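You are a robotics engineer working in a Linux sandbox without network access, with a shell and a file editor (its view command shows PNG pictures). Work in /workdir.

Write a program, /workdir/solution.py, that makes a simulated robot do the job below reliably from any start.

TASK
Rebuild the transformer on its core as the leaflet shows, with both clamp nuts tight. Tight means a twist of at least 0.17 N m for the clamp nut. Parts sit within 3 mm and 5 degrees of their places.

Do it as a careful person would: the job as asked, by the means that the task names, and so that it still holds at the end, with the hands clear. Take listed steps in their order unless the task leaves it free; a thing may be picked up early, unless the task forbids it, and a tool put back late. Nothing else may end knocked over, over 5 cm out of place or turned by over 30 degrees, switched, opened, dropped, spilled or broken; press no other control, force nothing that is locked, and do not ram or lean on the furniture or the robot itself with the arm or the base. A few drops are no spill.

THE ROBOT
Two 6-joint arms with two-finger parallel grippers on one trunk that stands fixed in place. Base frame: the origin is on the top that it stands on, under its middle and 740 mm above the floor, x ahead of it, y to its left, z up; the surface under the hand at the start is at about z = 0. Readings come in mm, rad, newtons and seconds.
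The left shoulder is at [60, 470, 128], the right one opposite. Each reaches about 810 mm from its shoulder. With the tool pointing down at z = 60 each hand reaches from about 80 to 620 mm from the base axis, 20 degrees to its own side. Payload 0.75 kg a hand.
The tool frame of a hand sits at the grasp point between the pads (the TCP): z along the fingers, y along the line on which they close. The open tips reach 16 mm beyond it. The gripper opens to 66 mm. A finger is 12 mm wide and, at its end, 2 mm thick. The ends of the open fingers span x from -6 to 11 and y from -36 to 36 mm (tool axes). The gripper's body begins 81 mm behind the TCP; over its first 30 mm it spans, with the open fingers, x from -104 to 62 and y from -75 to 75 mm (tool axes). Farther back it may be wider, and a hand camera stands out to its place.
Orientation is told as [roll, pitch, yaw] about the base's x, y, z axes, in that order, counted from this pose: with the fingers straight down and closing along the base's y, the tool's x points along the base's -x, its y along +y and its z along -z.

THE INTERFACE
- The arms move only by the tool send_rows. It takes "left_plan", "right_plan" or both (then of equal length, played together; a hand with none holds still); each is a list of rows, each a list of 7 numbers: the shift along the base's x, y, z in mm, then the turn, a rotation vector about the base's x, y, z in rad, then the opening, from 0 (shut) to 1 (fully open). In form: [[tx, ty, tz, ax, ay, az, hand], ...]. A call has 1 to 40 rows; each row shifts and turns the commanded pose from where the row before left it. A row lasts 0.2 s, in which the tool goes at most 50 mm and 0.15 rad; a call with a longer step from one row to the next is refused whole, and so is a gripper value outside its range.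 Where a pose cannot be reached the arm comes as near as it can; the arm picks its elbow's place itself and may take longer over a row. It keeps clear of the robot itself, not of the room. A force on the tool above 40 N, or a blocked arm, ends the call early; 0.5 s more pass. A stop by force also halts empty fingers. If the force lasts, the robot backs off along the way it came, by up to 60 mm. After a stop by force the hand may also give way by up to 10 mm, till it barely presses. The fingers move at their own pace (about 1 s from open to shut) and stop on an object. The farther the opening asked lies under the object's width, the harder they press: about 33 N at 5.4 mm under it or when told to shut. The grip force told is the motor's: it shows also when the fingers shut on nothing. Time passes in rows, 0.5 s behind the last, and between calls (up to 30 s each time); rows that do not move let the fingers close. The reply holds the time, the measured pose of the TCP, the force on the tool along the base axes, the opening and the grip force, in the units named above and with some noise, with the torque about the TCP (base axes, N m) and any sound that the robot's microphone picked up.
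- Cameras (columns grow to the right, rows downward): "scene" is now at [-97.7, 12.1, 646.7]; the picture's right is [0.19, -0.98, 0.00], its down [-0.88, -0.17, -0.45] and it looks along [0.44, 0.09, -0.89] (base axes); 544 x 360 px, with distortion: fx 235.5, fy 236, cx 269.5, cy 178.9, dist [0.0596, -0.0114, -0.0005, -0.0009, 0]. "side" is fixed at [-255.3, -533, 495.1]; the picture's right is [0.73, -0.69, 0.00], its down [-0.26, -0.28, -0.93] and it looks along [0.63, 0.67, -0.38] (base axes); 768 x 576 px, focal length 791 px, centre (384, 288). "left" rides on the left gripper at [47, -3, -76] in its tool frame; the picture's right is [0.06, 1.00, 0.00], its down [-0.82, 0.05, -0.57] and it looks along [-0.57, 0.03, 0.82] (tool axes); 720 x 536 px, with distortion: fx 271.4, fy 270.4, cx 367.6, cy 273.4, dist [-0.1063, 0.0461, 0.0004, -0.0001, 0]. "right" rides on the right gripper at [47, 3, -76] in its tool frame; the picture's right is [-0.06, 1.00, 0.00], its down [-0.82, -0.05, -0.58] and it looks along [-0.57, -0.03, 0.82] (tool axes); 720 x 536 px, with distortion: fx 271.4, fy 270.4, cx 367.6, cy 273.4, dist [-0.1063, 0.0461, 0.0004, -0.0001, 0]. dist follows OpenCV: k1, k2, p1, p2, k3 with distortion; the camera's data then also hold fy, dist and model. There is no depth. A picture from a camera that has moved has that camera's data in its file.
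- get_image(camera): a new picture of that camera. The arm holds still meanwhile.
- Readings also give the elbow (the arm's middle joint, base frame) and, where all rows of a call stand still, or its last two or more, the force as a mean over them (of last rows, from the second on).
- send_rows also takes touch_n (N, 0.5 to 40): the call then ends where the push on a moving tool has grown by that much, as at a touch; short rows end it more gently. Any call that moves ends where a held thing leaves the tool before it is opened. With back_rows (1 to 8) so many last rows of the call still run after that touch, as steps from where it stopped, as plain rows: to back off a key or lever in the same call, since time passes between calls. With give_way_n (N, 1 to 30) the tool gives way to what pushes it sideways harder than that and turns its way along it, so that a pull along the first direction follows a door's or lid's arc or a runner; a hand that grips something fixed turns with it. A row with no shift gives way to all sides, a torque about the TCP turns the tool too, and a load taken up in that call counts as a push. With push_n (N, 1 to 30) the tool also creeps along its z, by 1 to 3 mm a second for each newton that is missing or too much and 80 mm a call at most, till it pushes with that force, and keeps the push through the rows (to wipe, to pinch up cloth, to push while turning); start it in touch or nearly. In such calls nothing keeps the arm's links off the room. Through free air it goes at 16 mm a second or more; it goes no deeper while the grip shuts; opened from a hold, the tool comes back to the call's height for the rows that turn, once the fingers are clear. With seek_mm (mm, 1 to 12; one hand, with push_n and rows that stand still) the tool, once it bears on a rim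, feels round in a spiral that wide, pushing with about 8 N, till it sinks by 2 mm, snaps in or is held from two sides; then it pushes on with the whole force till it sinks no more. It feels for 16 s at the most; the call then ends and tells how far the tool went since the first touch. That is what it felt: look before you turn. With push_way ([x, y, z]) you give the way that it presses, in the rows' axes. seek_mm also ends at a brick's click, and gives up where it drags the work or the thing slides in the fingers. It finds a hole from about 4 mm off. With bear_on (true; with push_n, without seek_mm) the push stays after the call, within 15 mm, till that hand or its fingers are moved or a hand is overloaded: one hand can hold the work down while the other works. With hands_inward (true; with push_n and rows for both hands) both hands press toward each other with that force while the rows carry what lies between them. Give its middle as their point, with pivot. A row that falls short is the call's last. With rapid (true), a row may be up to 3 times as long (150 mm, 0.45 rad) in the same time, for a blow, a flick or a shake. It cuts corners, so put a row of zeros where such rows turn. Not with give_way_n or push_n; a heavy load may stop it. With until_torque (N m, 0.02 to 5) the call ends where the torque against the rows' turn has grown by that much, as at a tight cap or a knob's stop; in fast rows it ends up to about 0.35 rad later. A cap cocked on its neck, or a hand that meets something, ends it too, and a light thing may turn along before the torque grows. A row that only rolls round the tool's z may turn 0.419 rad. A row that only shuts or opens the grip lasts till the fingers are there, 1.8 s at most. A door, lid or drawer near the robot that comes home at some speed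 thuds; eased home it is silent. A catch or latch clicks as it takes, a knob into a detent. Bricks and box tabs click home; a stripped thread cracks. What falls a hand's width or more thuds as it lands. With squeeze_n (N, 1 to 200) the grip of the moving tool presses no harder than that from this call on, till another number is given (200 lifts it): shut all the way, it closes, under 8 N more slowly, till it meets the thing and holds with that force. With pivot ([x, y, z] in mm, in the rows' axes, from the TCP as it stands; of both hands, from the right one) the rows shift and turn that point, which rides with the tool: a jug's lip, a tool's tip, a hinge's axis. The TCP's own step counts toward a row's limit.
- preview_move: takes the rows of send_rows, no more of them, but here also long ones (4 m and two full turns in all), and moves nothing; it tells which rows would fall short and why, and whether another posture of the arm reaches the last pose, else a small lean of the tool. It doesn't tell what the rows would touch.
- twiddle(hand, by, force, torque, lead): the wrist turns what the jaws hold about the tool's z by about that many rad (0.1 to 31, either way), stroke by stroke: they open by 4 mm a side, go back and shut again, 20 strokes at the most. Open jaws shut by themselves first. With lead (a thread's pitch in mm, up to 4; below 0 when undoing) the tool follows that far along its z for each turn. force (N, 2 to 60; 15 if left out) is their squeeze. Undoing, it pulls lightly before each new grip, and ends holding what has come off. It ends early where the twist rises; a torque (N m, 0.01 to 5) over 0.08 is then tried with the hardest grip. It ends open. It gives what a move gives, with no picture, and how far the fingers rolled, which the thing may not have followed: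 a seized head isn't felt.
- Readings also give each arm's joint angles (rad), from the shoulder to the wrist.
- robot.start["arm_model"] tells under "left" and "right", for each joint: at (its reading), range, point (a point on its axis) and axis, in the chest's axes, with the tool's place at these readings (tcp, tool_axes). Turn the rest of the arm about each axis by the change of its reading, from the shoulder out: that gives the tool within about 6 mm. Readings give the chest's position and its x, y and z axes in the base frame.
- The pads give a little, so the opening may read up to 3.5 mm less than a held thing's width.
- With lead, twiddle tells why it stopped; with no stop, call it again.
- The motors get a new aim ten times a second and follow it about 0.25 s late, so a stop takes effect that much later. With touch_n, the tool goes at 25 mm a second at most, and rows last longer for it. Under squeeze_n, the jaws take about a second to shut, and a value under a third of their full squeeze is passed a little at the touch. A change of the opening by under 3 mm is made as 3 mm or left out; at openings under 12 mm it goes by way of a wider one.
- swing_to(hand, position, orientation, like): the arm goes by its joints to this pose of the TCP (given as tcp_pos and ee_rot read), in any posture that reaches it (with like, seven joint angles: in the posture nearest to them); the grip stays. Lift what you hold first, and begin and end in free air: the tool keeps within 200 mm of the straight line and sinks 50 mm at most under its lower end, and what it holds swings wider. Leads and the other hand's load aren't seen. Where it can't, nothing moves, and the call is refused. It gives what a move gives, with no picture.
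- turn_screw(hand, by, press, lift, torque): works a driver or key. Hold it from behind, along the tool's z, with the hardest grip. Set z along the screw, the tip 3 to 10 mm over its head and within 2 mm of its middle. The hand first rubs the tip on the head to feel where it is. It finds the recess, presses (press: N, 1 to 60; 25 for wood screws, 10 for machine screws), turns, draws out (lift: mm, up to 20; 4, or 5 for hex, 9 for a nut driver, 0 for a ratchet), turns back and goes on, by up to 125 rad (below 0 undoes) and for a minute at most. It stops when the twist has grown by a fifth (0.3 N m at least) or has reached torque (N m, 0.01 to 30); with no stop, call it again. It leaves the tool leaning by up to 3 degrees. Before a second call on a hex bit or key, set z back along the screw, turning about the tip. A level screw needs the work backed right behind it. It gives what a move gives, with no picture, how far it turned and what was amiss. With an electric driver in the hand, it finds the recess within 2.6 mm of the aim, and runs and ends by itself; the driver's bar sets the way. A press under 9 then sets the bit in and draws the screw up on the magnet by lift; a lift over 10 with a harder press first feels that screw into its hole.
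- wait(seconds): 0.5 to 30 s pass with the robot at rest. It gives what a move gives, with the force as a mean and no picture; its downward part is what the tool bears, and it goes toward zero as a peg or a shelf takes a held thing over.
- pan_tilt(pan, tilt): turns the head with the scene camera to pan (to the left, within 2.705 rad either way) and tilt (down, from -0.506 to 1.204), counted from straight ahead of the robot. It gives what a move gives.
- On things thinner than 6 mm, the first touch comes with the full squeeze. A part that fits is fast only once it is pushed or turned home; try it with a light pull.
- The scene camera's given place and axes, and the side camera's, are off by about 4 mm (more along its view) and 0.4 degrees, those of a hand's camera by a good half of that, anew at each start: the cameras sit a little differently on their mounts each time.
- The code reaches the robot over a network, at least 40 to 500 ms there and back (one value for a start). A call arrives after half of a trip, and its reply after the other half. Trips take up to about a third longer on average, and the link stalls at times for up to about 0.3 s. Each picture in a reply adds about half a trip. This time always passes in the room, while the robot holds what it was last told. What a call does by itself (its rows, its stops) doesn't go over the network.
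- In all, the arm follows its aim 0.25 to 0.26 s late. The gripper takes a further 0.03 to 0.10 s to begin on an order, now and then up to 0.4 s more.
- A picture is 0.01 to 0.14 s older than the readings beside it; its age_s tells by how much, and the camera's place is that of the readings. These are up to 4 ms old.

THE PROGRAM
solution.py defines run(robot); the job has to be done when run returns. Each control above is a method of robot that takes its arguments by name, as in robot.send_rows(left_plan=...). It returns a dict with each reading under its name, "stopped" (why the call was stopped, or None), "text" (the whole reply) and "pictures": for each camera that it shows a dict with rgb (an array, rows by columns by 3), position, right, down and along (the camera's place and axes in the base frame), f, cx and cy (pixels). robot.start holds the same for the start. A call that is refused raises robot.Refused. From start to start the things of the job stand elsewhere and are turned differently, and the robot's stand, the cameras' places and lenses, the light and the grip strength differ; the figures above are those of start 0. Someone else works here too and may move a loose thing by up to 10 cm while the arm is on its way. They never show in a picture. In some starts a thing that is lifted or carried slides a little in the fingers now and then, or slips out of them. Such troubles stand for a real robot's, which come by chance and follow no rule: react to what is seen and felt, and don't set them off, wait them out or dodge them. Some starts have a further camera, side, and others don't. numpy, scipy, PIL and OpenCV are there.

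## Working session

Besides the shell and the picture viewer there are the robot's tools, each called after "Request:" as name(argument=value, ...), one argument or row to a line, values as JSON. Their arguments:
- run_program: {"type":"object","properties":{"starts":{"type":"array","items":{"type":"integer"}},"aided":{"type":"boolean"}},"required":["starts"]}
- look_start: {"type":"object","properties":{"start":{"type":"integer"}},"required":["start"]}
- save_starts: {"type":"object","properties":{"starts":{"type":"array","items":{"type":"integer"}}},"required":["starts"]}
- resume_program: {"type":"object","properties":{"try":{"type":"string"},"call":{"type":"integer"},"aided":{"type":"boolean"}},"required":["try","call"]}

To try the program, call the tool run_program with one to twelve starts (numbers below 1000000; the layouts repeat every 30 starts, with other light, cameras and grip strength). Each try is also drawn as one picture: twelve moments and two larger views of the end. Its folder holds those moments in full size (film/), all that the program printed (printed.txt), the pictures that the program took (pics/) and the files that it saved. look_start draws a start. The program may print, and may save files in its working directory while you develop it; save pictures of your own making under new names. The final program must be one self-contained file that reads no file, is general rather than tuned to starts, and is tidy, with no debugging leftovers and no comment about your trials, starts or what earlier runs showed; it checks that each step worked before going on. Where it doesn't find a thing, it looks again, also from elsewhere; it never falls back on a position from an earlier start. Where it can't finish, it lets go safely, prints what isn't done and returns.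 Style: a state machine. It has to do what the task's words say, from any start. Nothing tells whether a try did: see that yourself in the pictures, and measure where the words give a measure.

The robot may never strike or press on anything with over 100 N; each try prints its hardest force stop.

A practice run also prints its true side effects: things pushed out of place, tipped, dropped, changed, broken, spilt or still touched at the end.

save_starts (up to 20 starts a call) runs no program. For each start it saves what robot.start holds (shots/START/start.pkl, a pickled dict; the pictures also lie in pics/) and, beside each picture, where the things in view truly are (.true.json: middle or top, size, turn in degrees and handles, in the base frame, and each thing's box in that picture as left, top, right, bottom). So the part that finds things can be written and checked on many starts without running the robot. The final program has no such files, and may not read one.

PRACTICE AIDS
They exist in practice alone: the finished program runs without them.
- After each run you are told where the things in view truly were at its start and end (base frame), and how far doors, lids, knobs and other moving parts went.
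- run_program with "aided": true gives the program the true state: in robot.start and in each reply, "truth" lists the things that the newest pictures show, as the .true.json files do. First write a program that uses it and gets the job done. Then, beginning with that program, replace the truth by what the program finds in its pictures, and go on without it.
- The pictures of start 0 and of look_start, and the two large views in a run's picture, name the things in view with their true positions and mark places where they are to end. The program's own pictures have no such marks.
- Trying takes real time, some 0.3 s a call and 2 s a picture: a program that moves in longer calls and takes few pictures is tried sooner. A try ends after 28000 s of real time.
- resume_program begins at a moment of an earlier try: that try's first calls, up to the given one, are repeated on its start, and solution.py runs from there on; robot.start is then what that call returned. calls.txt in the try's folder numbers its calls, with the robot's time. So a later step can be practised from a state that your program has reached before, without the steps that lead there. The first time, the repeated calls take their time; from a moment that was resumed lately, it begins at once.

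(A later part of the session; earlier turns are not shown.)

```bash
cd /workdir && cat src/h_job.py
```

```text
# ---------------------------------------------------------------- the job

class State(Enum):
    SURVEY = auto()
    SEARCH = auto()
    PLAN = auto()
    CALIBRATE = auto()
    IDENTIFY = auto()
    VERIFY = auto()
    REVIEW = auto()
    TAKE = auto()
    SLIDE = auto()
    PUSH = auto()
    SET_DOWN = auto()
    CARRY = auto()
    ALIGN = auto()
    INSERT = auto()
    RUN_NUT = auto()
    TIGHTEN = auto()
    CHECK = auto()
    RECOVER = auto()
    FINISH = auto()
    END = auto()


TAKEN_ERRORS = (1.5, 0.8, 2, 1, 2.5, 1)     # of a part's place in the fingers: before it has been seen there,
KEPT_ERRORS = (0.4, 0.4, 2, 0.5, 1.5, 0.5)  # since then,
SLID_ERRORS = (4, 0.8, 5, 1, 7, 1)          # and if it has slid
SEATED_ERRORS = (1.5, 1.5, 1.2, 1, 1, 1.5)
ON_STUD_ERRORS = (0.5, 0.5, 3, 0, 0, 0)
SEARCH_PLACES = [(420, 100), (420, -100), (450, 280), (450, -280), (200, 130), (200, -130), (600, 100), (600, -100),
                 (280, 400), (280, -400)]
ENTRY_OFFSETS = [(0, 0), (0, 0), (1, 0), (-1, 0), (0, 1), (0, -1), (0, 0)]
SCAN_TURNS, GOOD_SCAN = (-2.3, -1.2, 0, 1.2, 2.3), 0.07
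UNGUIDED = ("shunt", "yoke")                # nothing keeps these in line on the core
MOST_TROUBLES, MOST_TRIPS, MOST_REVIEWS, MOST_NUT_TRIES = 25, 90, 2, 4
ROLL_LIMIT, PITCH = 2.8, 1.0
PRESSED_FROM, PRESSED_TO = rad(72), rad(17)     # the closing line's angles to the bar with both fingertips on it
BAR_PUSH, PRESSED_TURN = 18, rad(95)
SNUG_TWIST, TIGHT_TWIST, WRIST_FRICTION = 0.145, 0.17, 0.01


def top_of(thing):
    return LEG_TOP if thing.kind == "core" else apply(thing.pose, thing.shape.corners)[:, 2].max()


class Job:
    """The state machine: each state is a method that gives the next state."""

    def __init__(self, robot):
        self.world = World(robot)
        self.planner = Planner(self.world)
        self.state = State.SURVEY
        self.trip = None
        self.core_seen = None               # the core's pose as the working arm last had it
        self.troubles = self.trips = self.reviews = 0
        self.misses = 0                     # times that the part in hand has not gone on
        self.shaken = False                 # by a fall or a drag, since the seated parts were last seen

    def run(self):
        while self.state is not State.END:
            self.advance()
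        self.report()

    def advance(self):
        try:
            self.state = getattr(self, self.state.name.lower())()
        except (Trouble, self.world.robot.Refused) as trouble:
            print(f"{self.state.name}: {trouble}")
            self.troubles += 1
            if self.trip:
                self.trip.arm.setbacks.append(self.trip.arm.tool)
            self.state = State.RECOVER if self.troubles < MOST_TROUBLES + 5 else State.END

    def open_seats(self):
        return [seat for seat in SEATS if all(part.seat != seat for part in self.world.parts)]

    def nuts_on(self):
        return [nut for nut in self.world.nuts if nut.seat]

    # ------------------------------------------------------------ ways through the air

    def travel(self, arm, goal):
        """Up, across and down to a pose, by the lowest way that keeps clear of everything."""
        load = self.world.load(arm)
        cloud, hand = self.world.obstacles([load]), hand_shape(round(max(arm.opening, 66 * arm.grip)))

        def gap(T):
            if not load:
                return hand.clearance(T, cloud)
            held = T @ load.riding
            return min(hand.clearance(T, cloud), load.shape.clearance(held, cloud), load.shape.lowest(held))

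        here, routes = arm.tool, []
        levels = ((65, 0), (110, 0), (165, 0), (205, 0), (205, 0.25), (240, 0.25))
        for z, inward in levels[2 if self.world.missing() else 0:]:
            up, over = (arm.within_reach(at_height(T, max(z, T[2, 3]))) for T in (here, goal))
            drawn = [shifted(T, inward * (arm.chain.shoulder - T[:3, 3]) * (1, 1, 0)) for T in (up, over)]
            corners = [up, *drawn, over] if inward else [up, over]
            routes.append((-min(gap(T) for a, b in zip(corners, corners[1:]) for T in arm.line(a, b, 20)), corners))
            if routes[-1][0] < -20:
                break
        corners = cheapest(routes)[1]
        corners = [T for T, end in zip(corners, [here, *[None] * (len(corners) - 2), goal])
                   if end is None or abs(T[2, 3] - end[2, 3]) > 3]
        arm.move(*corners, goal)
        if norm(arm.tool[:3, 3] - goal[:3, 3]) > 50:
            raise Trouble(f"the {arm.side} hand doesn't get there")

    def make_room(self, arm):
        """Park all arms but this one."""
        for other in self.world.arms:
            goal = tool_pose((330, 0.96 * other.chain.shoulder[1], 230), 0)
            if other is not arm and norm(other.tool[:3, 3] - goal[:3, 3]) > 40:
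                self.travel(other, goal)

    def look_from(self, arm, point, back, z, turn=0.0):
        """Take the hand, turned away from the line to its shoulder, to where it sees a point from so far back."""
        centre = arm.chain.shoulder[:2]
        yaw = math.atan2(*(point[:2] - centre)[::-1]) + turn
        way = point[:2] - back * np.array([math.cos(yaw), math.sin(yaw)]) - centre
        arm.grip = 1.0
        self.make_room(arm)
        x, y = centre + unit(way) * np.clip(norm(way), 220, 525)
        goal = tool_pose((np.clip(x, 80, self.world.wall_x - 125), np.clip(y, -470, 470), z), yaw)
        cloud = self.world.obstacles()
        while hand_shape(66).clearance(arm.within_reach(goal), cloud) < 15 and goal[2, 3] < 240:
            goal = shifted(goal, 15 * UP)
        self.travel(arm, goal)
        return arm.view()

    def nearest_arm(self, point):
        return min(self.world.arms, key=lambda arm: norm(point[:2] - arm.chain.shoulder[:2]))

    # ------------------------------------------------------------ finding and planning

    def survey(self):
        self.make_room(None)
        self.world.survey_from_head()
        return State.PLAN

    def search_places(self, thing):
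        """Where it hasn't been looked for yet: its last place, the other things, then all over the table."""
        world, nearness = self.world, lambda place: norm(place - thing.last_seen)
        ends = apply(world.core.pose, [(-STUD_X, 0, 0), (STUD_X, 0, 0)])[:, :2] if world.core.found else ()
        places = [thing.last_seen, *sorted([*ends, *(part.pose[:2, 3] for part in world.lying())], key=nearness),
                  *sorted(np.array(SEARCH_PLACES), key=nearness)]
        return [place for place in places if all(norm(place - done) > 60 for done in thing.searched)]

    def search(self):
        """Look for a missing thing with a hand's camera at one more place."""
        thing = next(filter(self.search_places, self.world.missing()))
        place = self.search_places(thing)[0]
        thing.searched.append(place)
        if not (thing.doubts and thing.kind != "core" and self.scan_for(thing, place)):
            arm = self.nearest_arm(place)
            self.world.survey_from_hand(arm, self.look_from(arm, place, 70, 200))
        return State.PLAN

    def identify(self):
        """See which way up a part has fallen."""
        part = next(part for part in self.world.lying() if part.fallen)
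        part.lose()
        if not self.scan_for(part, part.pose[:2, 3]):
            raise Trouble(f"the {part.kind} can't be made out")
        return State.PLAN

    def scan_for(self, part, place):
        """Look at a place from all sides for a missing part, however it may lie. Gives True if it is found."""
        world, arm, core = self.world, self.nearest_arm(place), self.world.core
        surpluses = [world.surplus(arm, self.look_from(arm, place, 60, 150, turn), place) for turn in SCAN_TURNS]
        merit, lie, T = scan(surpluses, part.kind, place, world.bodies([world.leaflet]))
        seats = self.open_seats()
        for seat in seats if core.found else ():
            if seat.kind == seats[0].kind == part.kind and norm(core.pose[:2, 3] - place) < SCAN_REACH:
                guess = (lie, T) if merit > GOOD_SCAN else (part.kind, self.in_seat(surpluses, part, seat))
                if self.adopt(part, seat, *guess):
                    return True
        if merit > GOOD_SCAN:
            part.lay((*T[:2, 3], yaw_of(T)), (1.5, 1.5, 0.04), arm.index, arm.camera_twists)
            part.lie, part.fallen, self.shaken = lie, False, True
            if abs(apply(T, part.shape.corners) - part.shape.corners)[:, 2].max() > 3:
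                part.rest = inverse(part.pose) @ T
        return part.found

    def in_seat(self, surpluses, part, seat):
        """The pose of a part that has dropped into its seat, where its edges merge with the core's; else None."""
        shape, heights = SHAPES[part.kind], seat.z + np.arange(0, THREAD_LENGTH + 1 if part.kind == "nut" else 1, 2)
        score, T = max((agreement(surpluses, shape, self.world.core.pose @ pose((seat.x, 0, z)), SEATED_ERRORS)
                        for z in heights), key=first)
        rating = np.mean([surplus.rate(shape.creases, T[None, :3, :3], T[None, :3, 3], 1.5) for surplus in surpluses])
        return T if score > 0.48 and rating > 0.025 else None

    def adopt(self, part, seat, lie, T):
        """Count a fallen part as fitted if it lies in this seat. Gives True if so."""
        if T is None or lie != part.kind or lean_of(T) > rad(8):
            return False
        part.carrier, part.riding = self.world.core, inverse(self.world.core.pose) @ T
        if self.judge(part, seat):
            part.lie, part.found, part.fallen, self.shaken = lie, True, False, True
        else:
            part.carrier = None
        return part.found

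    def verify(self):
        """See that the topmost parts are still in line."""
        seated = [part for part in self.world.parts if part.seat]
        for part in seated:
            if part.kind in UNGUIDED and all(part.riding[2, 3] > other.riding[2, 3] - 5 for other in seated):
                for _, arm, grasp in self.planner.takes(part, choice=fitting_grasps(part.kind))[:1]:
                    self.make_room(arm)
                    arm.grip = 1.0
                    self.travel(arm, shifted(part.pose @ grasp.pose, 55 * UP))
                    self.locate(arm, part)
                    self.judge(part, part.seat)
        self.shaken = False
        return State.PLAN

    def review(self):
        """No trip can be made: look afresh for what is missing, astray or needed next."""
        self.reviews += 1
        needed = [seat.kind for seat in self.open_seats()[:1]]
        for thing in self.world.loose():
            if not thing.found or thing.is_stray or thing.kind in needed:
                thing.lose(fallen=True)
        return State.SURVEY if self.reviews <= MOST_REVIEWS else State.FINISH

    def plan(self):
        world, seats = self.world, self.open_seats()
        slack = [nut for nut in sorted(self.nuts_on(), key=lambda nut: (not nut.is_high, nut.tries))
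                 if (nut.is_high if seats else not nut.tight) and nut.tries < MOST_NUT_TRIES]
        if self.trip and world.load(self.trip.arm):
            arm, part, grasp = self.trip[1:4]
            relay = self.planner.relay(part, arm, takes=[(0, arm, grasp)])
            self.trip = relay or self.trip
            return State.SET_DOWN if relay and self.troubles <= MOST_TROUBLES else State.FINISH
        if self.troubles >= MOST_TROUBLES or self.trips >= MOST_TRIPS or not (seats or slack):
            return State.FINISH
        if any(map(self.search_places, world.missing())):
            return State.SEARCH
        if not world.core.found:
            return State.REVIEW
        if not all(arm.calibrated for arm in world.arms):
            return State.CALIBRATE
        if any(part.fallen for part in world.lying()):
            return State.IDENTIFY
        if self.shaken and not world.strays():
            return State.VERIFY
        self.trip, self.trips, self.misses = self.planner.choose(seats, slack), self.trips + 1, 0
        return State.TAKE if self.trip else State.REVIEW

    def calibrate(self):
        """Look at a large thing with the wrist turned this way and that, to learn an arm's errors."""
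        world = self.world
        arm = [arm for arm in world.arms if not arm.calibrated][-1]
        marks = world.marks()
        marks.sort(key=lambda t: max(norm((t.pose[:3, 3] - arm.chain.shoulder)[:2]), 500) - 170 * (t is world.core))
        good = 0
        for back, z, turn in ((50, 180, 0), (30, 165, 1.5), (30, 165, -1.5), (130, 165, 0)):
            view = self.look_from(arm, marks[0].pose[:3, 3], back, z, turn)
            near = [mark for mark in marks if norm(mark.pose[:2, 3] - arm.tool[:2, 3]) < 200][:2]
            good += any([world.sight(arm, view, mark) is not None for mark in near])
        if good < 3:
            marks[0].lose()
            raise Trouble(f"the {marks[0].kind} isn't where it was")
        arm.calibrated = True
        return State.PLAN

    # ------------------------------------------------------------ taking and bringing nearer

    def locate(self, arm, thing, errors=SEATED_ERRORS, view=None, again=False):
        """A close look at a thing on the table or the core. Less will do for a part that was just seen there."""
        world, view = self.world, view or arm.view()
        least = GOOD_FIT[thing.kind] * (SHADED_SHARE if again or thing.doubts > 2 else 1)
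        if thing is world.core:
            seen = self.core_seen = world.sight_core(arm, view)
        elif thing.carrier:
            expected = self.locate(arm, world.core, view=view) @ thing.riding
            seen = world.sight_near(arm, view, thing, expected, freedoms(expected, errors), least)
            if seen is not None:
                thing.riding = inverse(self.core_seen) @ seen
        else:
            seen = world.sight(arm, view, thing, least)
        if seen is None:
            thing.lose()
            raise Trouble(f"the {thing.kind} isn't where it was")
        return seen

    def pinch(self, arm, thing, goal, point, tolerance):
        """Bring the open fingers to their goal round a thing, and shut them."""
        arm.nudge(goal, point, tolerance, 1.1)
        if norm(apply(goal, point) - apply(arm.tool, point)) > 4 or not arm.close(self.trip.grasp.width):
            if not thing.carrier:
                thing.lose(fallen=True)
            raise Trouble(f"the fingers don't get hold of the {thing.kind}")

    def take(self):
        _, arm, thing, grasp, _, seat, sliding = self.trip
        self.make_room(arm)
        planned = thing.pose
        above = top_of(thing) - apply(planned @ grasp.pose, (0, 0, TIP))[2]
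        over = lambda T, z: backed(T @ grasp.pose, z)
        arm.grip = grasp.opening / 66
        self.travel(arm, over(planned, above + 50))
        glimpsed = self.locate(arm, thing)
        change = difference(glimpsed, planned)
        was_inspected, thing.inspected = thing.inspected, True
        if not was_inspected and (norm(change[:2]) > 6 or abs(change[5]) > 0.2):
            return State.PLAN
        arm.move(over(glimpsed, above + 10))
        seen = self.locate(arm, thing, again=True) if grasp.width else glimpsed
        if norm(difference(seen, glimpsed)[:2]) > 3.5:
            thing.stir(10)
            raise Trouble(f"the {thing.kind} has moved")
        for _ in range(3):
            arm.move(over(seen, above + 4))
            if norm(apply(arm.tool, PAD)[:2] - apply(over(seen, above + 4), PAD)[:2]) < 2:
                break
        arm.move(over(seen, 3))
        thing.stir()
        self.pinch(arm, thing, over(seen, 0), PAD, 0.6 if seat else 1.2)
        thing.doubts = 0
        for part in self.world.strays():
            if part.askew and part is not thing and thing.shape.clearance(thing.pose, part.cloud) < 6:
                part.lose(fallen=True)
        if sliding:
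            return State.SLIDE if grasp.width else State.PUSH
        thing.carrier, thing.riding, thing.inspected = arm, inverse(grasp.pose), False
        if thing.seat:
            return State.RUN_NUT
        return State.CARRY if seat else State.SET_DOWN

    def leave(self, arm, thing, T):
        """Let go of a thing that stands on the table at about this pose. A tipped one falls over."""
        arm.relax()
        thing.lay((*T[:2, 3], yaw_of(T)), (2.5, 2.5, 0.05), arm.index[:6], arm.camera_twists[:6])
        thing.inspected = True
        if T[2, 2] < 0.9:
            arm.open(self.trip.grasp.width + 7)
            arm.move(arm.tool @ pose((0, 0, -30)), pace=8)
            thing.lose(fallen=True)
        else:
            arm.open(self.trip.grasp.opening)
        arm.move(shifted(arm.tool, (top_of(thing) + 15) * UP))

    def slide(self):
        """Drag a thing that is too heavy to be lifted where it stands: slowly, and without bearing down on it."""
        arm, thing, grasp, target = self.trip[1:5]
        goal = at_height(target @ grasp.pose, arm.tool[2, 3])
        thing.found, self.shaken = False, True
        arm.move(shifted(arm.tool, 3 * UP))
        for _ in range(10):
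            error = difference(goal, arm.tool)
            if norm(error[:2]) < 5 and abs(error[5]) < 0.07:
                break
            arm.move(goal, pace=3)
        self.leave(arm, thing, arm.tool @ inverse(grasp.pose))
        self.locate(arm, thing)
        return State.PLAN

    def push(self):
        """Push a part to where the fingers can get round it."""
        arm, part, _, target = self.trip[1:5]
        goal = shifted(arm.tool, (target - part.pose)[:3, 3] * (1, 1, 0))
        part.lose(fallen=True)
        arm.move(goal, pace=5)
        arm.relax()
        arm.move(shifted(arm.tool, 60 * UP))
        return State.SURVEY

    def set_down(self):
        arm, part, target = self.trip.arm, self.trip.thing, self.trip.target
        over = lambda z: shifted(target, z * UP) @ inverse(part.riding)
        height = lambda: part.shape.lowest(part.pose)
        self.travel(arm, over(30))
        self.look_in_hand(arm, arm.view())
        arm.move(over(12))
        arm.move(over(2))
        arm.sink(lambda: height() + 1.5)
        if height() > 6:
            self.look_in_hand(arm, arm.view())
        if height() > 6:
            raise Trouble(f"the {part.kind} doesn't get down to the table")
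        self.leave(arm, part, part.pose)
        return State.PLAN if part.found else State.SURVEY

    # ------------------------------------------------------------ fitting

    def look_in_hand(self, arm, view):
        """See how the part sits in the fingers. It has slid only if that fits clearly better, and never upward."""
        part = self.world.load(arm)
        fit, slid = (self.world.fit_near(arm, view, part, part.pose, freedoms(arm.tool @ pose(PAD), errors))
                     for errors in (KEPT_ERRORS if part.inspected else TAKEN_ERRORS, SLID_ERRORS))
        if slid.score > max(fit.score + 0.1, 0.55) and slid.pose[2, 3] < part.pose[2, 3] + 1:
            fit = slid
        if fit.score > 0.45:
            part.riding, part.inspected = inverse(arm.tool) @ fit.pose, True

    def look_at_work(self, arm):
        """The core and the part in the hand, from one picture."""
        view = arm.view()
        self.locate(arm, self.world.core, view=view)
        self.look_in_hand(arm, view)

    def on_core(self, part):
        return inverse(self.core_seen) @ part.pose

    def over_seat(self, z):
        """The tool's pose that holds the part in line with its seat, with its underside at this height."""
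        return self.core_seen @ at_height(self.trip.target, z) @ inverse(self.trip.thing.riding)

    def carry(self):
        _, arm, part, grasp, _, seat, _ = self.trip
        fitting = self.planner.fitting(arm, inverse(part.riding), grasp.opening, seat, self.world.obstacles([part]))
        if not fitting:
            raise Trouble(f"the {part.kind} can't be brought over its seat")
        self.trip = self.trip._replace(target=fitting[1])
        self.core_seen = self.world.core.pose
        self.travel(arm, self.over_seat(max(seat.entry + 26, STUD_TOP + 14)))
        self.look_at_work(arm)
        arm.move(self.over_seat(seat.entry + 14))
        return State.ALIGN

    def centre(self, tolerance, offset=(0, 0)):
        """Bring the part in line with its seat, at whatever height it is."""
        arm, part = self.trip.arm, self.trip.thing
        goal = shifted(self.over_seat(self.on_core(part)[2, 3]), self.core_seen[:3, :2] @ offset)
        arm.nudge(goal, part.riding[:3, 3], tolerance, math.inf, 8)

    def align(self):
        arm, part, seat = self.trip.arm, self.trip.thing, self.trip.seat
        self.look_at_work(arm)
        arm.move(self.over_seat(seat.entry + 7))
        arm.nudge(self.over_seat(seat.entry + 4), part.riding[:3, 3], 0.6)
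        self.look_at_work(arm)
        return State.INSERT

    def insert(self):
        arm, part, seat = self.trip.arm, self.trip.thing, self.trip.seat
        height = lambda: self.on_core(part)[2, 3]
        self.world.core.stir()
        arm.sink(lambda: height() - max(seat.entry - 3.5, seat.z + 0.3),
                 lambda: height() > seat.entry + 0.8 and self.centre(0.4, ENTRY_OFFSETS[self.misses]))
        if part.kind == "nut":
            self.look_at_work(arm)
            if self.judge(part, seat):
                part.gap = THREAD_LENGTH
                return State.RUN_NUT
        if part.kind == "nut" or height() > max(seat.entry - 2.5, seat.z + 2):
            self.misses += 1
            if self.misses == len(ENTRY_OFFSETS):
                raise Trouble(f"the {part.kind} doesn't go on")
            print(f"the {part.kind} rests on the rim")
            arm.relax()
            arm.move(shifted(arm.tool, (seat.entry + 9 - height()) * UP))
            return State.ALIGN
        for _ in range(10):
            if height() < seat.z + 2:
                break
            arm.move(self.over_seat(max(height() - 10, seat.z)))
        arm.sink(lambda: height() - seat.z - 0.3)
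        if height() > seat.z + 3:
            self.look_at_work(arm)
        if height() > seat.z + 3:
            raise Trouble(f"the {part.kind} sticks {height() - seat.z:.0f} mm over its seat")
        arm.relax()
        if part.kind in UNGUIDED:
            self.centre(0.6)
        return self.let_go(self.trip.target)

    def let_go(self, riding):
        arm, part, grasp = self.trip[1:4]
        part.carrier, part.riding = self.world.core, riding
        self.world.core.stir()
        arm.open(grasp.opening)
        arm.move(at_height(arm.tool, riding[2, 3] + TIP + 45))
        return State.CHECK

    def judge(self, part, seat):
        """Count a part as seated if it lies well within what is allowed; a nut has only to be on its stud."""
        T = part.riding if part.carrier is self.world.core else self.on_core(part)
        offset, height, turn = norm(T[:2, 3] - (seat.x, 0)), T[2, 3] - seat.z, wrap(yaw_of(T), math.pi)
        if part.kind == "nut":
            seated = offset < 1.5 and T[2, 3] < STUD_TOP - 1.2
        else:
            limit = 1.6 if part.kind in UNGUIDED and part.refits < 2 else 2.1
            seated = offset < limit and abs(height) < 2.4 and math.hypot(turn, lean_of(T)) < rad(4)
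        part.seat = seat if seated else None
        if seated and part.carrier is self.world.core:
            part.riding = flat_pose(*T[:2, 3], yaw_of(T), T[2, 3] if part.kind == "nut" else seat.z)
        return seated

    def check(self):
        """See that the part lies in its seat; one that doesn't will be taken up again."""
        arm, part, seat = self.trip.arm, self.trip.thing, self.trip.seat
        if part.seat:
            self.locate_nut(arm, part)
            part.tight &= not part.is_high
        else:
            self.locate(arm, part)
        if not self.judge(part, seat):
            part.refits += 1
            raise Trouble(f"the {part.kind} doesn't lie in its seat")
        arm.setbacks.clear()
        return State.PLAN

    # ------------------------------------------------------------ the nuts

    def locate_nut(self, arm, nut):
        """The turns tell a nut's height better than the camera does, unless it hasn't followed them."""
        nut.carrier, nut.riding = self.world.core, nut.on_stud
        seen = self.locate(arm, nut, ON_STUD_ERRORS, again=True)
        rise = nut.riding[2, 3] - nut.on_stud[2, 3]
        nut.gap += rise - np.clip(rise, -1.6, 1.6)
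        return seen

    def regrip(self, arm, nut, roll, tips):
        """Let go of the nut, roll the wrist above it, and take it again with the fingertips so far over the bar."""
        def around(T, z):
            upright = tool_pose((0, 0, 0), yaw_of(arm.tool @ pose(axes=DOWN)))
            return shifted(upright, T[:3, 3] + z * UP - apply(upright, GRIP_POINT))

        rolled = arm.rolled + roll
        arm.relax()
        self.world.core.stir(2)
        arm.open(44)
        arm.move(around(self.core_seen @ nut.on_stud, 18))
        arm.roll(rolled - arm.rolled)
        seen = self.locate_nut(arm, nut)
        arm.move(around(seen, tips + 2.5))
        self.pinch(arm, nut, around(seen, tips), GRIP_POINT, 0.5)
        nut.carrier, nut.riding = arm, inverse(arm.tool) @ seen

    def run_nut(self):
        """Turn the nut down stroke by stroke till just short of the bar, which one nut alone would cock."""
        arm, nut = self.trip.arm, self.trip.thing
        nut.tries += 1
        for _ in range(12):
            left, room, start = (nut.gap - 0.2) * 2 * math.pi / PITCH, ROLL_LIMIT - arm.rolled, arm.rolled
            stopped = min(room, left) > 0.1 and arm.roll(min(room, left), until_torque=0.1)
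            nut.gap -= (arm.rolled - start) * PITCH / (2 * math.pi)
            if nut.gap < 2 and (stopped or left < room):
                arm.relax()
                alone = any(other.is_high for other in self.world.nuts if other is not nut)
                return self.let_go(nut.on_stud) if alone else State.TIGHTEN
            self.regrip(arm, nut, -ROLL_LIMIT - arm.rolled, 3.3)
        raise Trouble("the nut doesn't run down")

    def is_centred(self, arm, nut):
        """Where the pads slip on a nut, the hand wanders off its middle."""
        return abs(apply(inverse(arm.tool), (self.core_seen @ nut.on_stud)[:3, 3])[0] - GRIP_POINT[0]) < 2.5

    def turn_to(self, arm, nut, twist):
        """Turn the nut on in short strokes till it has resisted three of them with this twist."""
        resisted = 0
        for stroke in range(50):
            if stroke == 0 or arm.rolled > ROLL_LIMIT - 0.2 or not self.is_centred(arm, nut):
                self.regrip(arm, nut, -1.5 - arm.rolled, 3.3)
            arm.roll(0.2, pace=0.1, rest=4)
            resisted += arm.twist - WRIST_FRICTION > twist
            if resisted == 3:
                return
        raise Trouble(f"the nut doesn't hold {twist} N m")

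    def turn_pressed(self, arm, nut):
        """Turn the nut on while the fingertips hold the bar down and so take the load off it. Gives the angle."""
        closing = yaw_of(inverse(self.core_seen) @ arm.tool) + QUARTER
        self.regrip(arm, nut, wrap(closing - PRESSED_FROM + arm.rolled, QUARTER) - arm.rolled, 0.8)
        arm.press(BAR_PUSH)
        start = arm.rolled
        for _ in range(5):
            if self.is_centred(arm, nut):
                arm.roll((PRESSED_FROM - PRESSED_TO) / 5, pace=0.1, rest=3)
        return arm.rolled - start

    def tighten(self):
        """A weak grip barely gives the twist that is asked for, so some pressed strokes add to it."""
        arm, nut = self.trip.arm, self.trip.thing
        self.turn_to(arm, nut, SNUG_TWIST)
        turned = 0
        for _ in range(4):
            if turned < PRESSED_TURN:
                turned += self.turn_pressed(arm, nut)
        self.turn_to(arm, nut, TIGHT_TWIST)
        nut.tight, nut.gap = True, 0.0
        arm.relax()
        return self.let_go(nut.on_stud)

    # ------------------------------------------------------------ troubles and the end

    def recover(self):
        """Take the hands straight up. A part that is still held goes along, but for a nut on its stud."""
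        for arm in self.world.arms:
            part = self.world.load(arm)
            if part and part.seat:
                part.carrier, part.riding = self.world.core, part.on_stud
            elif part and not arm.width:
                part.lose(fallen=True)
                for thing in self.world.loose():
                    thing.stir(4 * (norm(thing.pose[:2, 3] - part.last_seen) < 150))
            if arm.tool[2, 3] < 170:
                arm.relax()
                if not self.world.load(arm):
                    arm.open(min(66, max(arm.opening + 6, self.trip.grasp.opening if self.trip else 0)))
                arm.move(at_height(arm.tool, 190))
        self.world.core.stir()
        return State.SURVEY

    def finish(self):
        """Lower whatever is still held till it rests, let go, and take the hands clear."""
        for arm in self.world.arms:
            part = self.world.load(arm)
            if part:
                with suppress(Trouble):
                    arm.sink(lambda: part.shape.lowest(part.pose) + 1.5)
                self.leave(arm, part, part.pose)
        self.make_room(None)
        return State.END

    def report(self):
        undone = [f"the {seat.kind} isn't fitted" for seat in self.open_seats()]
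        undone += ["a nut isn't tight" for nut in self.nuts_on() if not nut.tight]
        print("Not done: " + "; ".join(undone) if undone else "Done: all parts are seated and both nuts are tight.")


def run(robot):
    Job(robot).run()
```

Request:
run_program(
  starts=[156,110,111,112,113,114,115,116,117,118,120,121],
)

```text
start 156: the program ran to its end; ended at 1389 s after 867 calls; force stops 0; side effects: none; picture: runs/058_start156/film.png
truly, at the start (base frame, mm): transformer core middle [214.0, 305.0, 53.0], turned -61.0 degrees; bare winding middle [94.0, 158.0, 10.0], turned 177.0 degrees; taped winding middle [340.0, -61.0, 10.0], turned 146.0 degrees; iron yoke middle [222.0, -42.0, 8.0], turned 14.0 degrees; clamp bar middle [321.0, -232.0, 5.0], turned -31.0 degrees; small iron shunt middle [185.0, -247.0, 5.0], turned -179.0 degrees; small iron shunt middle [110.0, -26.0, 5.0], turned -118.0 degrees; clamp nut middle [71.0, -116.0, 7.0], turned 129.0 degrees; clamp nut middle [326.0, 99.0, 7.0], turned -65.0 degrees; leaflet middle [516.0, 81.0, 133.0], turned -90.0 degrees
truly, at the end (base frame, mm): transformer core middle [328.0, 246.0, 53.0], turned -74.0 degrees; bare winding middle [327.0, 247.0, 33.0], turned 106.0 degrees; taped winding middle [327.0, 247.0, 61.0], turned 106.0 degrees; iron yoke middle [327.0, 246.0, 79.0], turned -74.0 degrees; clamp bar middle [327.0, 247.0, 92.0], turned 106.0 degrees; small iron shunt middle [334.0, 224.0, 47.0], turned 105.0 degrees; small iron shunt middle [321.0, 268.0, 47.0], turned -74.0 degrees; clamp nut middle [310.0, 312.0, 104.0], turned -127.0 degrees; clamp nut middle [346.0, 181.0, 104.0], turned -77.0 degrees; leaflet middle [516.0, 81.0, 133.0],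 turned -90.0 degrees
RUN_NUT: the part slipped out of the fingers
RECOVER: the left hand met something
TAKE: the fingers don't get hold of the nut
TAKE: the nut isn't where it was
Done: all parts are seated and both nuts are tight.

start 110: the program ran to its end; ended at 879 s after 590 calls; force stops 0; side effects: none; picture: runs/058_start110/film.png
truly, at the start (base frame, mm): transformer core middle [210.0, 66.0, 53.0], turned 2.0 degrees; bare winding middle [199.0, 235.0, 10.0], turned -71.0 degrees; taped winding middle [290.0, -125.0, 10.0], turned -94.0 degrees; iron yoke middle [75.0, 262.0, 8.0], turned -88.0 degrees; clamp bar middle [400.0, -8.0, 5.0], turned -74.0 degrees; small iron shunt middle [338.0, 10.0, 5.0], turned 164.0 degrees; small iron shunt middle [198.0, -86.0, 5.0], turned 54.0 degrees; clamp nut middle [296.0, 183.0, 7.0], turned 131.0 degrees; clamp nut middle [244.0, 156.0, 7.0], turned -46.0 degrees; leaflet middle [564.0, 44.0, 133.0], turned -90.0 degrees
truly, at the end (base frame, mm): transformer core middle [210.0, 68.0, 53.0], turned 2.0 degrees; bare winding middle [210.0, 68.0, 33.0], turned 2.0 degrees; taped winding middle [209.0, 69.0, 61.0], turned -178.0 degrees; iron yoke middle [209.0, 69.0, 79.0], turned -177.0 degrees; clamp bar middle [210.0, 68.0, 92.0], turned 2.0 degrees; small iron shunt middle [186.0, 67.0, 47.0], turned -178.0 degrees; small iron shunt middle [234.0, 69.0, 47.0], turned -178.0 degrees; clamp nut middle [142.0, 66.0, 104.0], turned 57.0 degrees; clamp nut middle [277.0, 71.0, 104.0], turned -130.0 degrees
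Done: all parts are seated and both nuts are tight.

start 111: the program ran to its end; ended at 1064 s after 712 calls; force stops 0; side effects: none; picture: runs/058_start111/film.png
truly, at the start (base frame, mm): transformer core middle [332.0, -25.0, 53.0], turned -84.0 degrees; bare winding middle [333.0, 136.0, 10.0], turned 133.0 degrees; taped winding middle [403.0, -191.0, 10.0], turned -54.0 degrees; iron yoke middle [151.0, -50.0, 8.0], turned 89.0 degrees; clamp bar middle [433.0, 34.0, 5.0], turned -90.0 degrees; small iron shunt middle [207.0, -168.0, 5.0], turned 59.0 degrees; small iron shunt middle [479.0, -107.0, 5.0], turned -81.0 degrees; clamp nut middle [230.0, 3.0, 7.0], turned -104.0 degrees; clamp nut middle [234.0, -47.0, 7.0], turned 103.0 degrees; leaflet middle [620.0, -23.0, 133.0], turned -89.0 degrees
truly, at the end (base frame, mm): transformer core middle [329.0, -26.0, 53.0], turned -85.0 degrees; bare winding middle [329.0, -27.0, 33.0], turned 94.0 degrees; taped winding middle [329.0, -26.0, 61.0], turned 95.0 degrees; iron yoke middle [328.0, -25.0, 79.0], turned 95.0 degrees; clamp bar middle [330.0, -26.0, 92.0], turned -85.0 degrees; small iron shunt middle [331.0, -49.0, 47.0], turned 95.0 degrees; small iron shunt middle [329.0, -2.0, 47.0], turned -85.0 degrees; clamp nut middle [324.0, 42.0, 104.0], turned 93.0 degrees; clamp nut middle [335.0, -94.0, 104.0], turned 128.0 degrees
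Done: all parts are seated and both nuts are tight.

start 112: the program ran to its end; ended at 1285 s after 775 calls; force stops 0; side effects: none; picture: runs/058_start112/film.png
truly, at the start (base frame, mm): transformer core middle [313.0, 40.0, 53.0], turned -120.0 degrees; bare winding middle [362.0, 355.0, 10.0], turned -96.0 degrees; taped winding middle [285.0, -241.0, 10.0], turned 89.0 degrees; iron yoke middle [148.0, 201.0, 8.0], turned 105.0 degrees; clamp bar middle [427.0, -36.0, 5.0], turned 91.0 degrees; small iron shunt middle [335.0, -145.0, 5.0], turned 154.0 degrees; small iron shunt middle [187.0, -38.0, 5.0], turned 169.0 degrees; clamp nut middle [166.0, 47.0, 7.0], turned 104.0 degrees; clamp nut middle [157.0, -152.0, 7.0], turned -140.0 degrees; leaflet middle [569.0, 50.0, 133.0], turned -91.0 degrees
truly, at the end (base frame, mm): transformer core middle [310.0, 43.0, 53.0], turned -118.0 degrees; bare winding middle [310.0, 43.0, 33.0], turned 63.0 degrees; taped winding middle [310.0, 43.0, 61.0], turned -117.0 degrees; iron yoke middle [311.0, 43.0, 79.0], turned 63.0 degrees; clamp bar middle [311.0, 43.0, 92.0], turned 63.0 degrees; small iron shunt middle [321.0, 65.0, 47.0], turned 62.0 degrees; small iron shunt middle [299.0, 21.0, 47.0], turned 63.0 degrees; clamp nut middle [279.0, -18.0, 104.0], turned 46.0 degrees; clamp nut middle [342.0, 103.0, 104.0], turned 156.0 degrees
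TAKE: the bare winding isn't where it was
Done: all parts are seated and both nuts are tight.

start 113: the program ran to its end; ended at 912 s after 644 calls; force stops 0; side effects: none; picture: runs/058_start113/film.png
truly, at the start (base frame, mm): transformer core middle [264.0, -16.0, 53.0], turned 104.0 degrees; bare winding middle [302.0, 304.0, 10.0], turned -35.0 degrees; taped winding middle [390.0, -182.0, 10.0], turned -149.0 degrees; iron yoke middle [331.0, 158.0, 8.0], turned -136.0 degrees; clamp bar middle [421.0, 69.0, 5.0], turned -81.0 degrees; small iron shunt middle [420.0, -94.0, 5.0], turned 91.0 degrees; small iron shunt middle [304.0, -286.0, 5.0], turned -113.0 degrees; clamp nut middle [523.0, 214.0, 7.0], turned 136.0 degrees; clamp nut middle [283.0, -188.0, 7.0], turned -140.0 degrees; leaflet middle [625.0, -62.0, 133.0], turned -91.0 degrees
truly, at the end (base frame, mm): transformer core middle [264.0, -16.0, 53.0], turned 103.0 degrees; bare winding middle [263.0, -16.0, 33.0], turned -77.0 degrees; taped winding middle [264.0, -15.0, 61.0], turned -77.0 degrees; iron yoke middle [263.0, -16.0, 79.0], turned -76.0 degrees; clamp bar middle [264.0, -15.0, 92.0], turned -76.0 degrees; small iron shunt middle [258.0, 8.0, 47.0], turned 103.0 degrees; small iron shunt middle [269.0, -38.0, 47.0], turned -77.0 degrees; clamp nut middle [248.0, 50.0, 104.0], turned -66.0 degrees; clamp nut middle [280.0, -82.0, 104.0], turned -163.0 degrees
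the bare winding rests on the rim
the bare winding rests on the rim
Done: all parts are seated and both nuts are tight.

start 114: the program ran to its end; ended at 1102 s after 718 calls; force stops 0; side effects: none; picture: runs/058_start114/film.png
truly, at the start (base frame, mm): transformer core middle [371.0, 177.0, 53.0], turned 97.0 degrees; bare winding middle [156.0, 232.0, 10.0], turned 14.0 degrees; taped winding middle [306.0, -142.0, 10.0], turned -87.0 degrees; iron yoke middle [189.0, -8.0, 8.0], turned -1.0 degrees; clamp bar middle [418.0, -112.0, 5.0], turned -104.0 degrees; small iron shunt middle [371.0, -329.0, 5.0], turned 177.0 degrees; small iron shunt middle [239.0, -155.0, 5.0], turned 171.0 degrees; clamp nut middle [282.0, -24.0, 7.0], turned 175.0 degrees; clamp nut middle [381.0, 24.0, 7.0], turned 141.0 degrees; leaflet middle [606.0, -78.0, 133.0], turned -94.0 degrees
truly, at the end (base frame, mm): transformer core middle [359.0, 177.0, 53.0], turned 95.0 degrees; bare winding middle [359.0, 178.0, 33.0], turned -85.0 degrees; taped winding middle [358.0, 178.0, 61.0], turned 95.0 degrees; iron yoke middle [359.0, 178.0, 79.0], turned -85.0 degrees; clamp bar middle [359.0, 177.0, 92.0], turned -85.0 degrees; small iron shunt middle [357.0, 201.0, 47.0], turned 95.0 degrees; small iron shunt middle [361.0, 153.0, 47.0], turned 94.0 degrees; clamp nut middle [365.0, 110.0, 104.0], turned 146.0 degrees; clamp nut middle [354.0, 245.0, 104.0], turned 94.0 degrees
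Done: all parts are seated and both nuts are tight.

start 115: the program ran to its end; ended at 1019 s after 710 calls; force stops 0; side effects: none; picture: runs/058_start115/film.png
truly, at the start (base frame, mm): transformer core middle [250.0, 31.0, 53.0], turned -113.0 degrees; bare winding middle [590.0, 187.0, 10.0], turned -108.0 degrees; taped winding middle [437.0, -196.0, 10.0], turned 166.0 degrees; iron yoke middle [327.0, 224.0, 8.0], turned -110.0 degrees; clamp bar middle [472.0, 66.0, 5.0], turned 104.0 degrees; small iron shunt middle [200.0, -117.0, 5.0], turned -53.0 degrees; small iron shunt middle [388.0, 2.0, 5.0], turned 153.0 degrees; clamp nut middle [421.0, -116.0, 7.0], turned 54.0 degrees; clamp nut middle [481.0, -51.0, 7.0], turned 139.0 degrees; leaflet middle [652.0, -86.0, 133.0], turned -96.0 degrees
truly, at the end (base frame, mm): transformer core middle [250.0, 31.0, 53.0], turned -112.0 degrees; bare winding middle [250.0, 31.0, 33.0], turned 68.0 degrees; taped winding middle [250.0, 30.0, 61.0], turned -112.0 degrees; iron yoke middle [250.0, 30.0, 79.0], turned -112.0 degrees; clamp bar middle [250.0, 31.0, 92.0], turned 68.0 degrees; small iron shunt middle [241.0, 9.0, 47.0], turned -112.0 degrees; small iron shunt middle [259.0, 52.0, 47.0], turned 68.0 degrees; clamp nut middle [224.0, -32.0, 104.0], turned 40.0 degrees; clamp nut middle [276.0, 93.0, 104.0], turned -101.0 degrees
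Done: all parts are seated and both nuts are tight.

start 116: the program ran to its end; ended at 1186 s after 766 calls; force stops 0; side effects: none; picture: runs/058_start116/film.png
truly, at the start (base frame, mm): transformer core middle [300.0, -206.0, 53.0], turned 74.0 degrees; bare winding middle [347.0, 109.0, 10.0], turned -39.0 degrees; taped winding middle [348.0, -9.0, 10.0], turned 171.0 degrees; iron yoke middle [320.0, 237.0, 8.0], turned 149.0 degrees; clamp bar middle [487.0, 106.0, 5.0], turned 81.0 degrees; small iron shunt middle [255.0, 14.0, 5.0], turned -22.0 degrees; small iron shunt middle [239.0, 106.0, 5.0], turned -126.0 degrees; clamp nut middle [412.0, 225.0, 7.0], turned 97.0 degrees; clamp nut middle [397.0, -78.0, 7.0], turned -101.0 degrees; leaflet middle [651.0, -2.0, 133.0], turned -89.0 degrees
truly, at the end (base frame, mm): transformer core middle [298.0, -207.0, 53.0], turned 73.0 degrees; bare winding middle [297.0, -207.0, 33.0], turned -107.0 degrees; taped winding middle [297.0, -207.0, 61.0], turned -107.0 degrees; iron yoke middle [297.0, -207.0, 79.0], turned 73.0 degrees; clamp bar middle [297.0, -207.0, 92.0], turned 73.0 degrees; small iron shunt middle [292.0, -230.0, 47.0], turned -106.0 degrees; small iron shunt middle [305.0, -184.0, 47.0], turned -106.0 degrees; clamp nut middle [317.0, -142.0, 104.0], turned -128.0 degrees; clamp nut middle [278.0, -272.0, 104.0], turned -151.0 degrees
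TAKE: the bare winding isn't where it was
Done: all parts are seated and both nuts are tight.

start 117: the program ran to its end; ended at 1232 s after 709 calls; force stops 0; side effects: none; picture: runs/058_start117/film.png
truly, at the start (base frame, mm): transformer core middle [351.0, -26.0, 53.0], turned -87.0 degrees; bare winding middle [470.0, 102.0, 10.0], turned 68.0 degrees; taped winding middle [489.0, -146.0, 10.0], turned 140.0 degrees; iron yoke middle [201.0, 51.0, 8.0], turned 63.0 degrees; clamp bar middle [270.0, 270.0, 5.0], turned -123.0 degrees; small iron shunt middle [266.0, -146.0, 5.0], turned 168.0 degrees; small iron shunt middle [469.0, 16.0, 5.0], turned 149.0 degrees; clamp nut middle [452.0, 277.0, 7.0], turned -161.0 degrees; clamp nut middle [346.0, -293.0, 7.0], turned -65.0 degrees; leaflet middle [667.0, 9.0, 133.0], turned -89.0 degrees
truly, at the end (base frame, mm): transformer core middle [349.0, -25.0, 53.0], turned -87.0 degrees; bare winding middle [348.0, -25.0, 33.0], turned 94.0 degrees; taped winding middle [349.0, -24.0, 61.0], turned -86.0 degrees; iron yoke middle [349.0, -25.0, 79.0], turned 94.0 degrees; clamp bar middle [348.0, -25.0, 92.0], turned -86.0 degrees; small iron shunt middle [350.0, -49.0, 47.0], turned -86.0 degrees; small iron shunt middle [348.0, 0.0, 47.0], turned 93.0 degrees; clamp nut middle [344.0, 43.0, 104.0], turned 27.0 degrees; clamp nut middle [353.0, -93.0, 104.0], turned -93.0 degrees
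TAKE: the bare winding isn't where it was
SET_DOWN: the part slipped out of the fingers
Done: all parts are seated and both nuts are tight.

start 118: the program ran to its end; ended at 1252 s after 772 calls; force stops 0; side effects: none; picture: runs/058_start118/film.png
truly, at the start (base frame, mm): transformer core middle [367.0, 69.0, 53.0], turned -81.0 degrees; bare winding middle [473.0, 91.0, 10.0], turned 99.0 degrees; taped winding middle [460.0, -190.0, 10.0], turned -126.0 degrees; iron yoke middle [301.0, 262.0, 8.0], turned -64.0 degrees; clamp bar middle [225.0, 110.0, 5.0], turned -80.0 degrees; small iron shunt middle [263.0, -37.0, 5.0], turned -46.0 degrees; small iron shunt middle [250.0, -130.0, 5.0], turned 148.0 degrees; clamp nut middle [380.0, 226.0, 7.0], turned 55.0 degrees; clamp nut middle [338.0, -80.0, 7.0], turned -2.0 degrees; leaflet middle [643.0, 69.0, 133.0], turned -95.0 degrees
truly, at the end (base frame, mm): transformer core middle [337.0, 102.0, 53.0], turned -79.0 degrees; bare winding middle [338.0, 101.0, 33.0], turned 100.0 degrees; taped winding middle [338.0, 101.0, 61.0], turned 101.0 degrees; iron yoke middle [338.0, 102.0, 79.0], turned -80.0 degrees; clamp bar middle [338.0, 102.0, 92.0], turned -80.0 degrees; small iron shunt middle [342.0, 78.0, 47.0], turned -80.0 degrees; small iron shunt middle [334.0, 125.0, 47.0], turned -79.0 degrees; clamp nut middle [350.0, 35.0, 104.0], turned 89.0 degrees; clamp nut middle [325.0, 169.0, 104.0], turned -118.0 degrees
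CARRY: the part slipped out of the fingers
Done: all parts are seated and both nuts are tight.

start 120: the program ran to its end; ended at 1253 s after 760 calls; force stops 0; side effects: none; picture: runs/058_start120/film.png
truly, at the start (base frame, mm): transformer core middle [378.0, 6.0, 53.0], turned -99.0 degrees; bare winding middle [185.0, 239.0, 10.0], turned -40.0 degrees; taped winding middle [203.0, 6.0, 10.0], turned 174.0 degrees; iron yoke middle [364.0, 213.0, 8.0], turned -132.0 degrees; clamp bar middle [468.0, 90.0, 5.0], turned -90.0 degrees; small iron shunt middle [260.0, 122.0, 5.0], turned 100.0 degrees; small iron shunt middle [440.0, -139.0, 5.0], turned -158.0 degrees; clamp nut middle [443.0, -211.0, 7.0], turned 48.0 degrees; clamp nut middle [257.0, -84.0, 7.0], turned -138.0 degrees; leaflet middle [665.0, 39.0, 133.0], turned -89.0 degrees
truly, at the end (base frame, mm): transformer core middle [360.0, 28.0, 53.0], turned -97.0 degrees; bare winding middle [359.0, 29.0, 33.0], turned -97.0 degrees; taped winding middle [359.0, 29.0, 61.0], turned 83.0 degrees; iron yoke middle [360.0, 28.0, 79.0], turned 83.0 degrees; clamp bar middle [360.0, 29.0, 92.0], turned -97.0 degrees; small iron shunt middle [356.0, 4.0, 47.0], turned 83.0 degrees; small iron shunt middle [363.0, 52.0, 47.0], turned -97.0 degrees; clamp nut middle [368.0, 96.0, 104.0], turned -89.0 degrees; clamp nut middle [351.0, -39.0, 104.0], turned -179.0 degrees
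Done: all parts are seated and both nuts are tight.

start 121: the program ran to its end; ended at 1254 s after 826 calls; force stops 0; side effects: none; picture: runs/058_start121/film.png
truly, at the start (base frame, mm): transformer core middle [229.0, 151.0, 53.0], turned -100.0 degrees; bare winding middle [452.0, 261.0, 10.0], turned -57.0 degrees; taped winding middle [228.0, -154.0, 10.0], turned 176.0 degrees; iron yoke middle [361.0, 118.0, 8.0], turned 75.0 degrees; clamp bar middle [484.0, 21.0, 5.0], turned 116.0 degrees; small iron shunt middle [491.0, -163.0, 5.0], turned 134.0 degrees; small iron shunt middle [406.0, -157.0, 5.0], turned 158.0 degrees; clamp nut middle [400.0, -22.0, 7.0], turned -3.0 degrees; clamp nut middle [287.0, -83.0, 7.0], turned -119.0 degrees; leaflet middle [671.0, 47.0, 133.0], turned -90.0 degrees
truly, at the end (base frame, mm): transformer core middle [213.0, 157.0, 53.0], turned -105.0 degrees; bare winding middle [214.0, 157.0, 33.0], turned -105.0 degrees; taped winding middle [214.0, 157.0, 61.0], turned -105.0 degrees; iron yoke middle [213.0, 156.0, 79.0], turned -105.0 degrees; clamp bar middle [214.0, 157.0, 92.0], turned -105.0 degrees; small iron shunt middle [220.0, 181.0, 47.0], turned -105.0 degrees; small iron shunt middle [208.0, 133.0, 47.0], turned -105.0 degrees; clamp nut middle [231.0, 222.0, 104.0], turned -60.0 degrees; clamp nut middle [195.0, 91.0, 104.0], turned -75.0 degrees; battery cell middle [363.0, -869.0, 39.0], turned -90.0 degrees
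CARRY: the part slipped out of the fingers
Done: all parts are seated and both nuts are tight.
```

```bash
cd /workdir && cat tools/measure.py && python tools/measure.py <<'EOF'
156: 214 305 -61; 328 246 53 -74; 327 247 33 106; 327 247 61 106; 327 246 79 -74; 327 247 92 106; 334 224 47 105; 321 268 47 -74; 310 312 104 -127; 346 181 104 -77
110: 210 66 2; 210 68 53 2; 210 68 33 2; 209 69 61 -178; 209 69 79 -177; 210 68 92 2; 186 67 47 -178; 234 69 47 -178; 142 66 104 57; 277 71 104 -130
111: 332 -25 -84; 329 -26 53 -85; 329 -27 33 94; 329 -26 61 95; 328 -25 79 95; 330 -26 92 -85; 331 -49 47 95; 329 -2 47 -85; 324 42 104 93; 335 -94 104 128
112: 313 40 -120; 310 43 53 -118; 310 43 33 63; 310 43 61 -117; 311 43 79 63; 311 43 92 63; 321 65 47 62; 299 21 47 63; 279 -18 104 46; 342 103 104 156
113: 264 -16 104; 264 -16 53 103; 263 -16 33 -77; 264 -15 61 -77; 263 -16 79 -76; 264 -15 92 -76; 258 8 47 103; 269 -38 47 -77; 248 50 104 -66; 280 -82 104 -163
114: 371 177 97; 359 177 53 95; 359 178 33 -85; 358 178 61 95; 359 178 79 -85; 359 177 92 -85; 357 201 47 95; 361 153 47 94; 365 110 104 146; 354 245 104 94
115: 250 31 -113; 250 31 53 -112; 250 31 33 68; 250 30 61 -112; 250 30 79 -112; 250 31 92 68; 241 9 47 -112; 259 52 47 68; 224 -32 104 40; 276 93 104 -101
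116: 300 -206 74; 298 -207 53 73; 297 -207 33 -107; 297 -207 61 -107; 297 -207 79 73; 297 -207 92 73; 292 -230 47 -106; 305 -184 47 -106; 317 -142 104 -128; 278 -272 104 -151
117: 351 -26 -87; 349 -25 53 -87; 348 -25 33 94; 349 -24 61 -86; 349 -25 79 94; 348 -25 92 -86; 350 -49 47 -86; 348 0 47 93; 344 43 104 27; 353 -93 104 -93
118: 367 69 -81; 337 102 53 -79; 338 101 33 100; 338 101 61 101; 338 102 79 -80; 338 102 92 -80; 342 78 47 -80; 334 125 47 -79; 350 35 104 89; 325 169 104 -118
120: 378 6 -99; 360 28 53 -97; 359 29 33 -97; 359 29 61 83; 360 28 79 83; 360 29 92 -97; 356 4 47 83; 363 52 47 -97; 368 96 104 -89; 351 -39 104 -179
121: 229 151 -100; 213 157 53 -105; 214 157 33 -105; 214 157 61 -105; 213 156 79 -105; 214 157 92 -105; 220 181 47 -105; 208 133 47 -105; 231 222 104 -60; 195 91 104 -75
EOF
ls runs/058_start156; cat runs/058_start156/printed.txt; grep -n -i "stop\|left the\|blocked" runs/058_start156/calls.txt | head -30; head -5 runs/058_start156/calls.txt
```

```text
import numpy as np,sys
SEAT=[(0,32.2),(0,60.2),(0,78.7),(0,91.7),(24,46.2),(24,46.2),(68,103.7),(68,103.7)]
NAMES='bare taped yoke bar shunt shunt nut nut'.split()
for line in sys.stdin:
    if not line.strip():continue
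    s,rest=line.split(':');rows=[np.array(r.split(),float) for r in rest.split(';')]
    c0,c,parts=rows[0],rows[1],rows[2:];a=np.radians(c[3]);R=np.array([[np.cos(a),np.sin(a)],[-np.sin(a),np.cos(a)]])
    off=[];turn=[]
    for (x,z),p,n in zip(SEAT,parts,NAMES):
        l=R@(p[:2]-c[:2]);off.append(np.linalg.norm([abs(l[0])-x,l[1],p[2]-z]));turn.append(0 if n=='nut' else abs((p[3]-c[3]+90)%180-90))
    print(s,'worst %.1f mm (%s), %.0f deg; core moved %.0f mm, %.0f deg'%(max(off),NAMES[int(np.argmax(off))],max(turn),np.linalg.norm(c[:2]-c0[:2]),abs((c[3]-c0[2]+180)%360-180)))
156 worst 1.6 mm (bare), 1 deg; core moved 128 mm, 13 deg
110 worst 1.6 mm (taped), 1 deg; core moved 2 mm, 0 deg
111 worst 2.2 mm (shunt), 1 deg; core moved 3 mm, 1 deg
112 worst 1.4 mm (nut), 1 deg; core moved 4 mm, 2 deg
113 worst 1.6 mm (shunt), 1 deg; core moved 0 mm, 1 deg
114 worst 1.6 mm (taped), 1 deg; core moved 12 mm, 2 deg
115 worst 1.5 mm (shunt), 0 deg; core moved 0 mm, 1 deg
116 worst 1.3 mm (shunt), 1 deg; core moved 2 mm, 1 deg
117 worst 1.5 mm (nut), 1 deg; core moved 2 mm, 0 deg
118 worst 1.9 mm (shunt), 1 deg; core moved 45 mm, 2 deg
120 worst 1.6 mm (bare), 0 deg; core moved 28 mm, 2 deg
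121 worst 1.7 mm (shunt), 0 deg; core moved 17 mm, 5 deg
calls.txt
film
film.png
pics
printed.txt
solution.py
RUN_NUT: the part slipped out of the fingers
RECOVER: the left hand met something
TAKE: the fingers don't get hold of the nut
TAKE: the nut isn't where it was
Done: all parts are seated and both nuts are tight.
1 3.7 s send_rows
2 8.2 s send_rows
3 8.3 s get_image
4 18.0 s send_rows
5 18.1 s get_image
```

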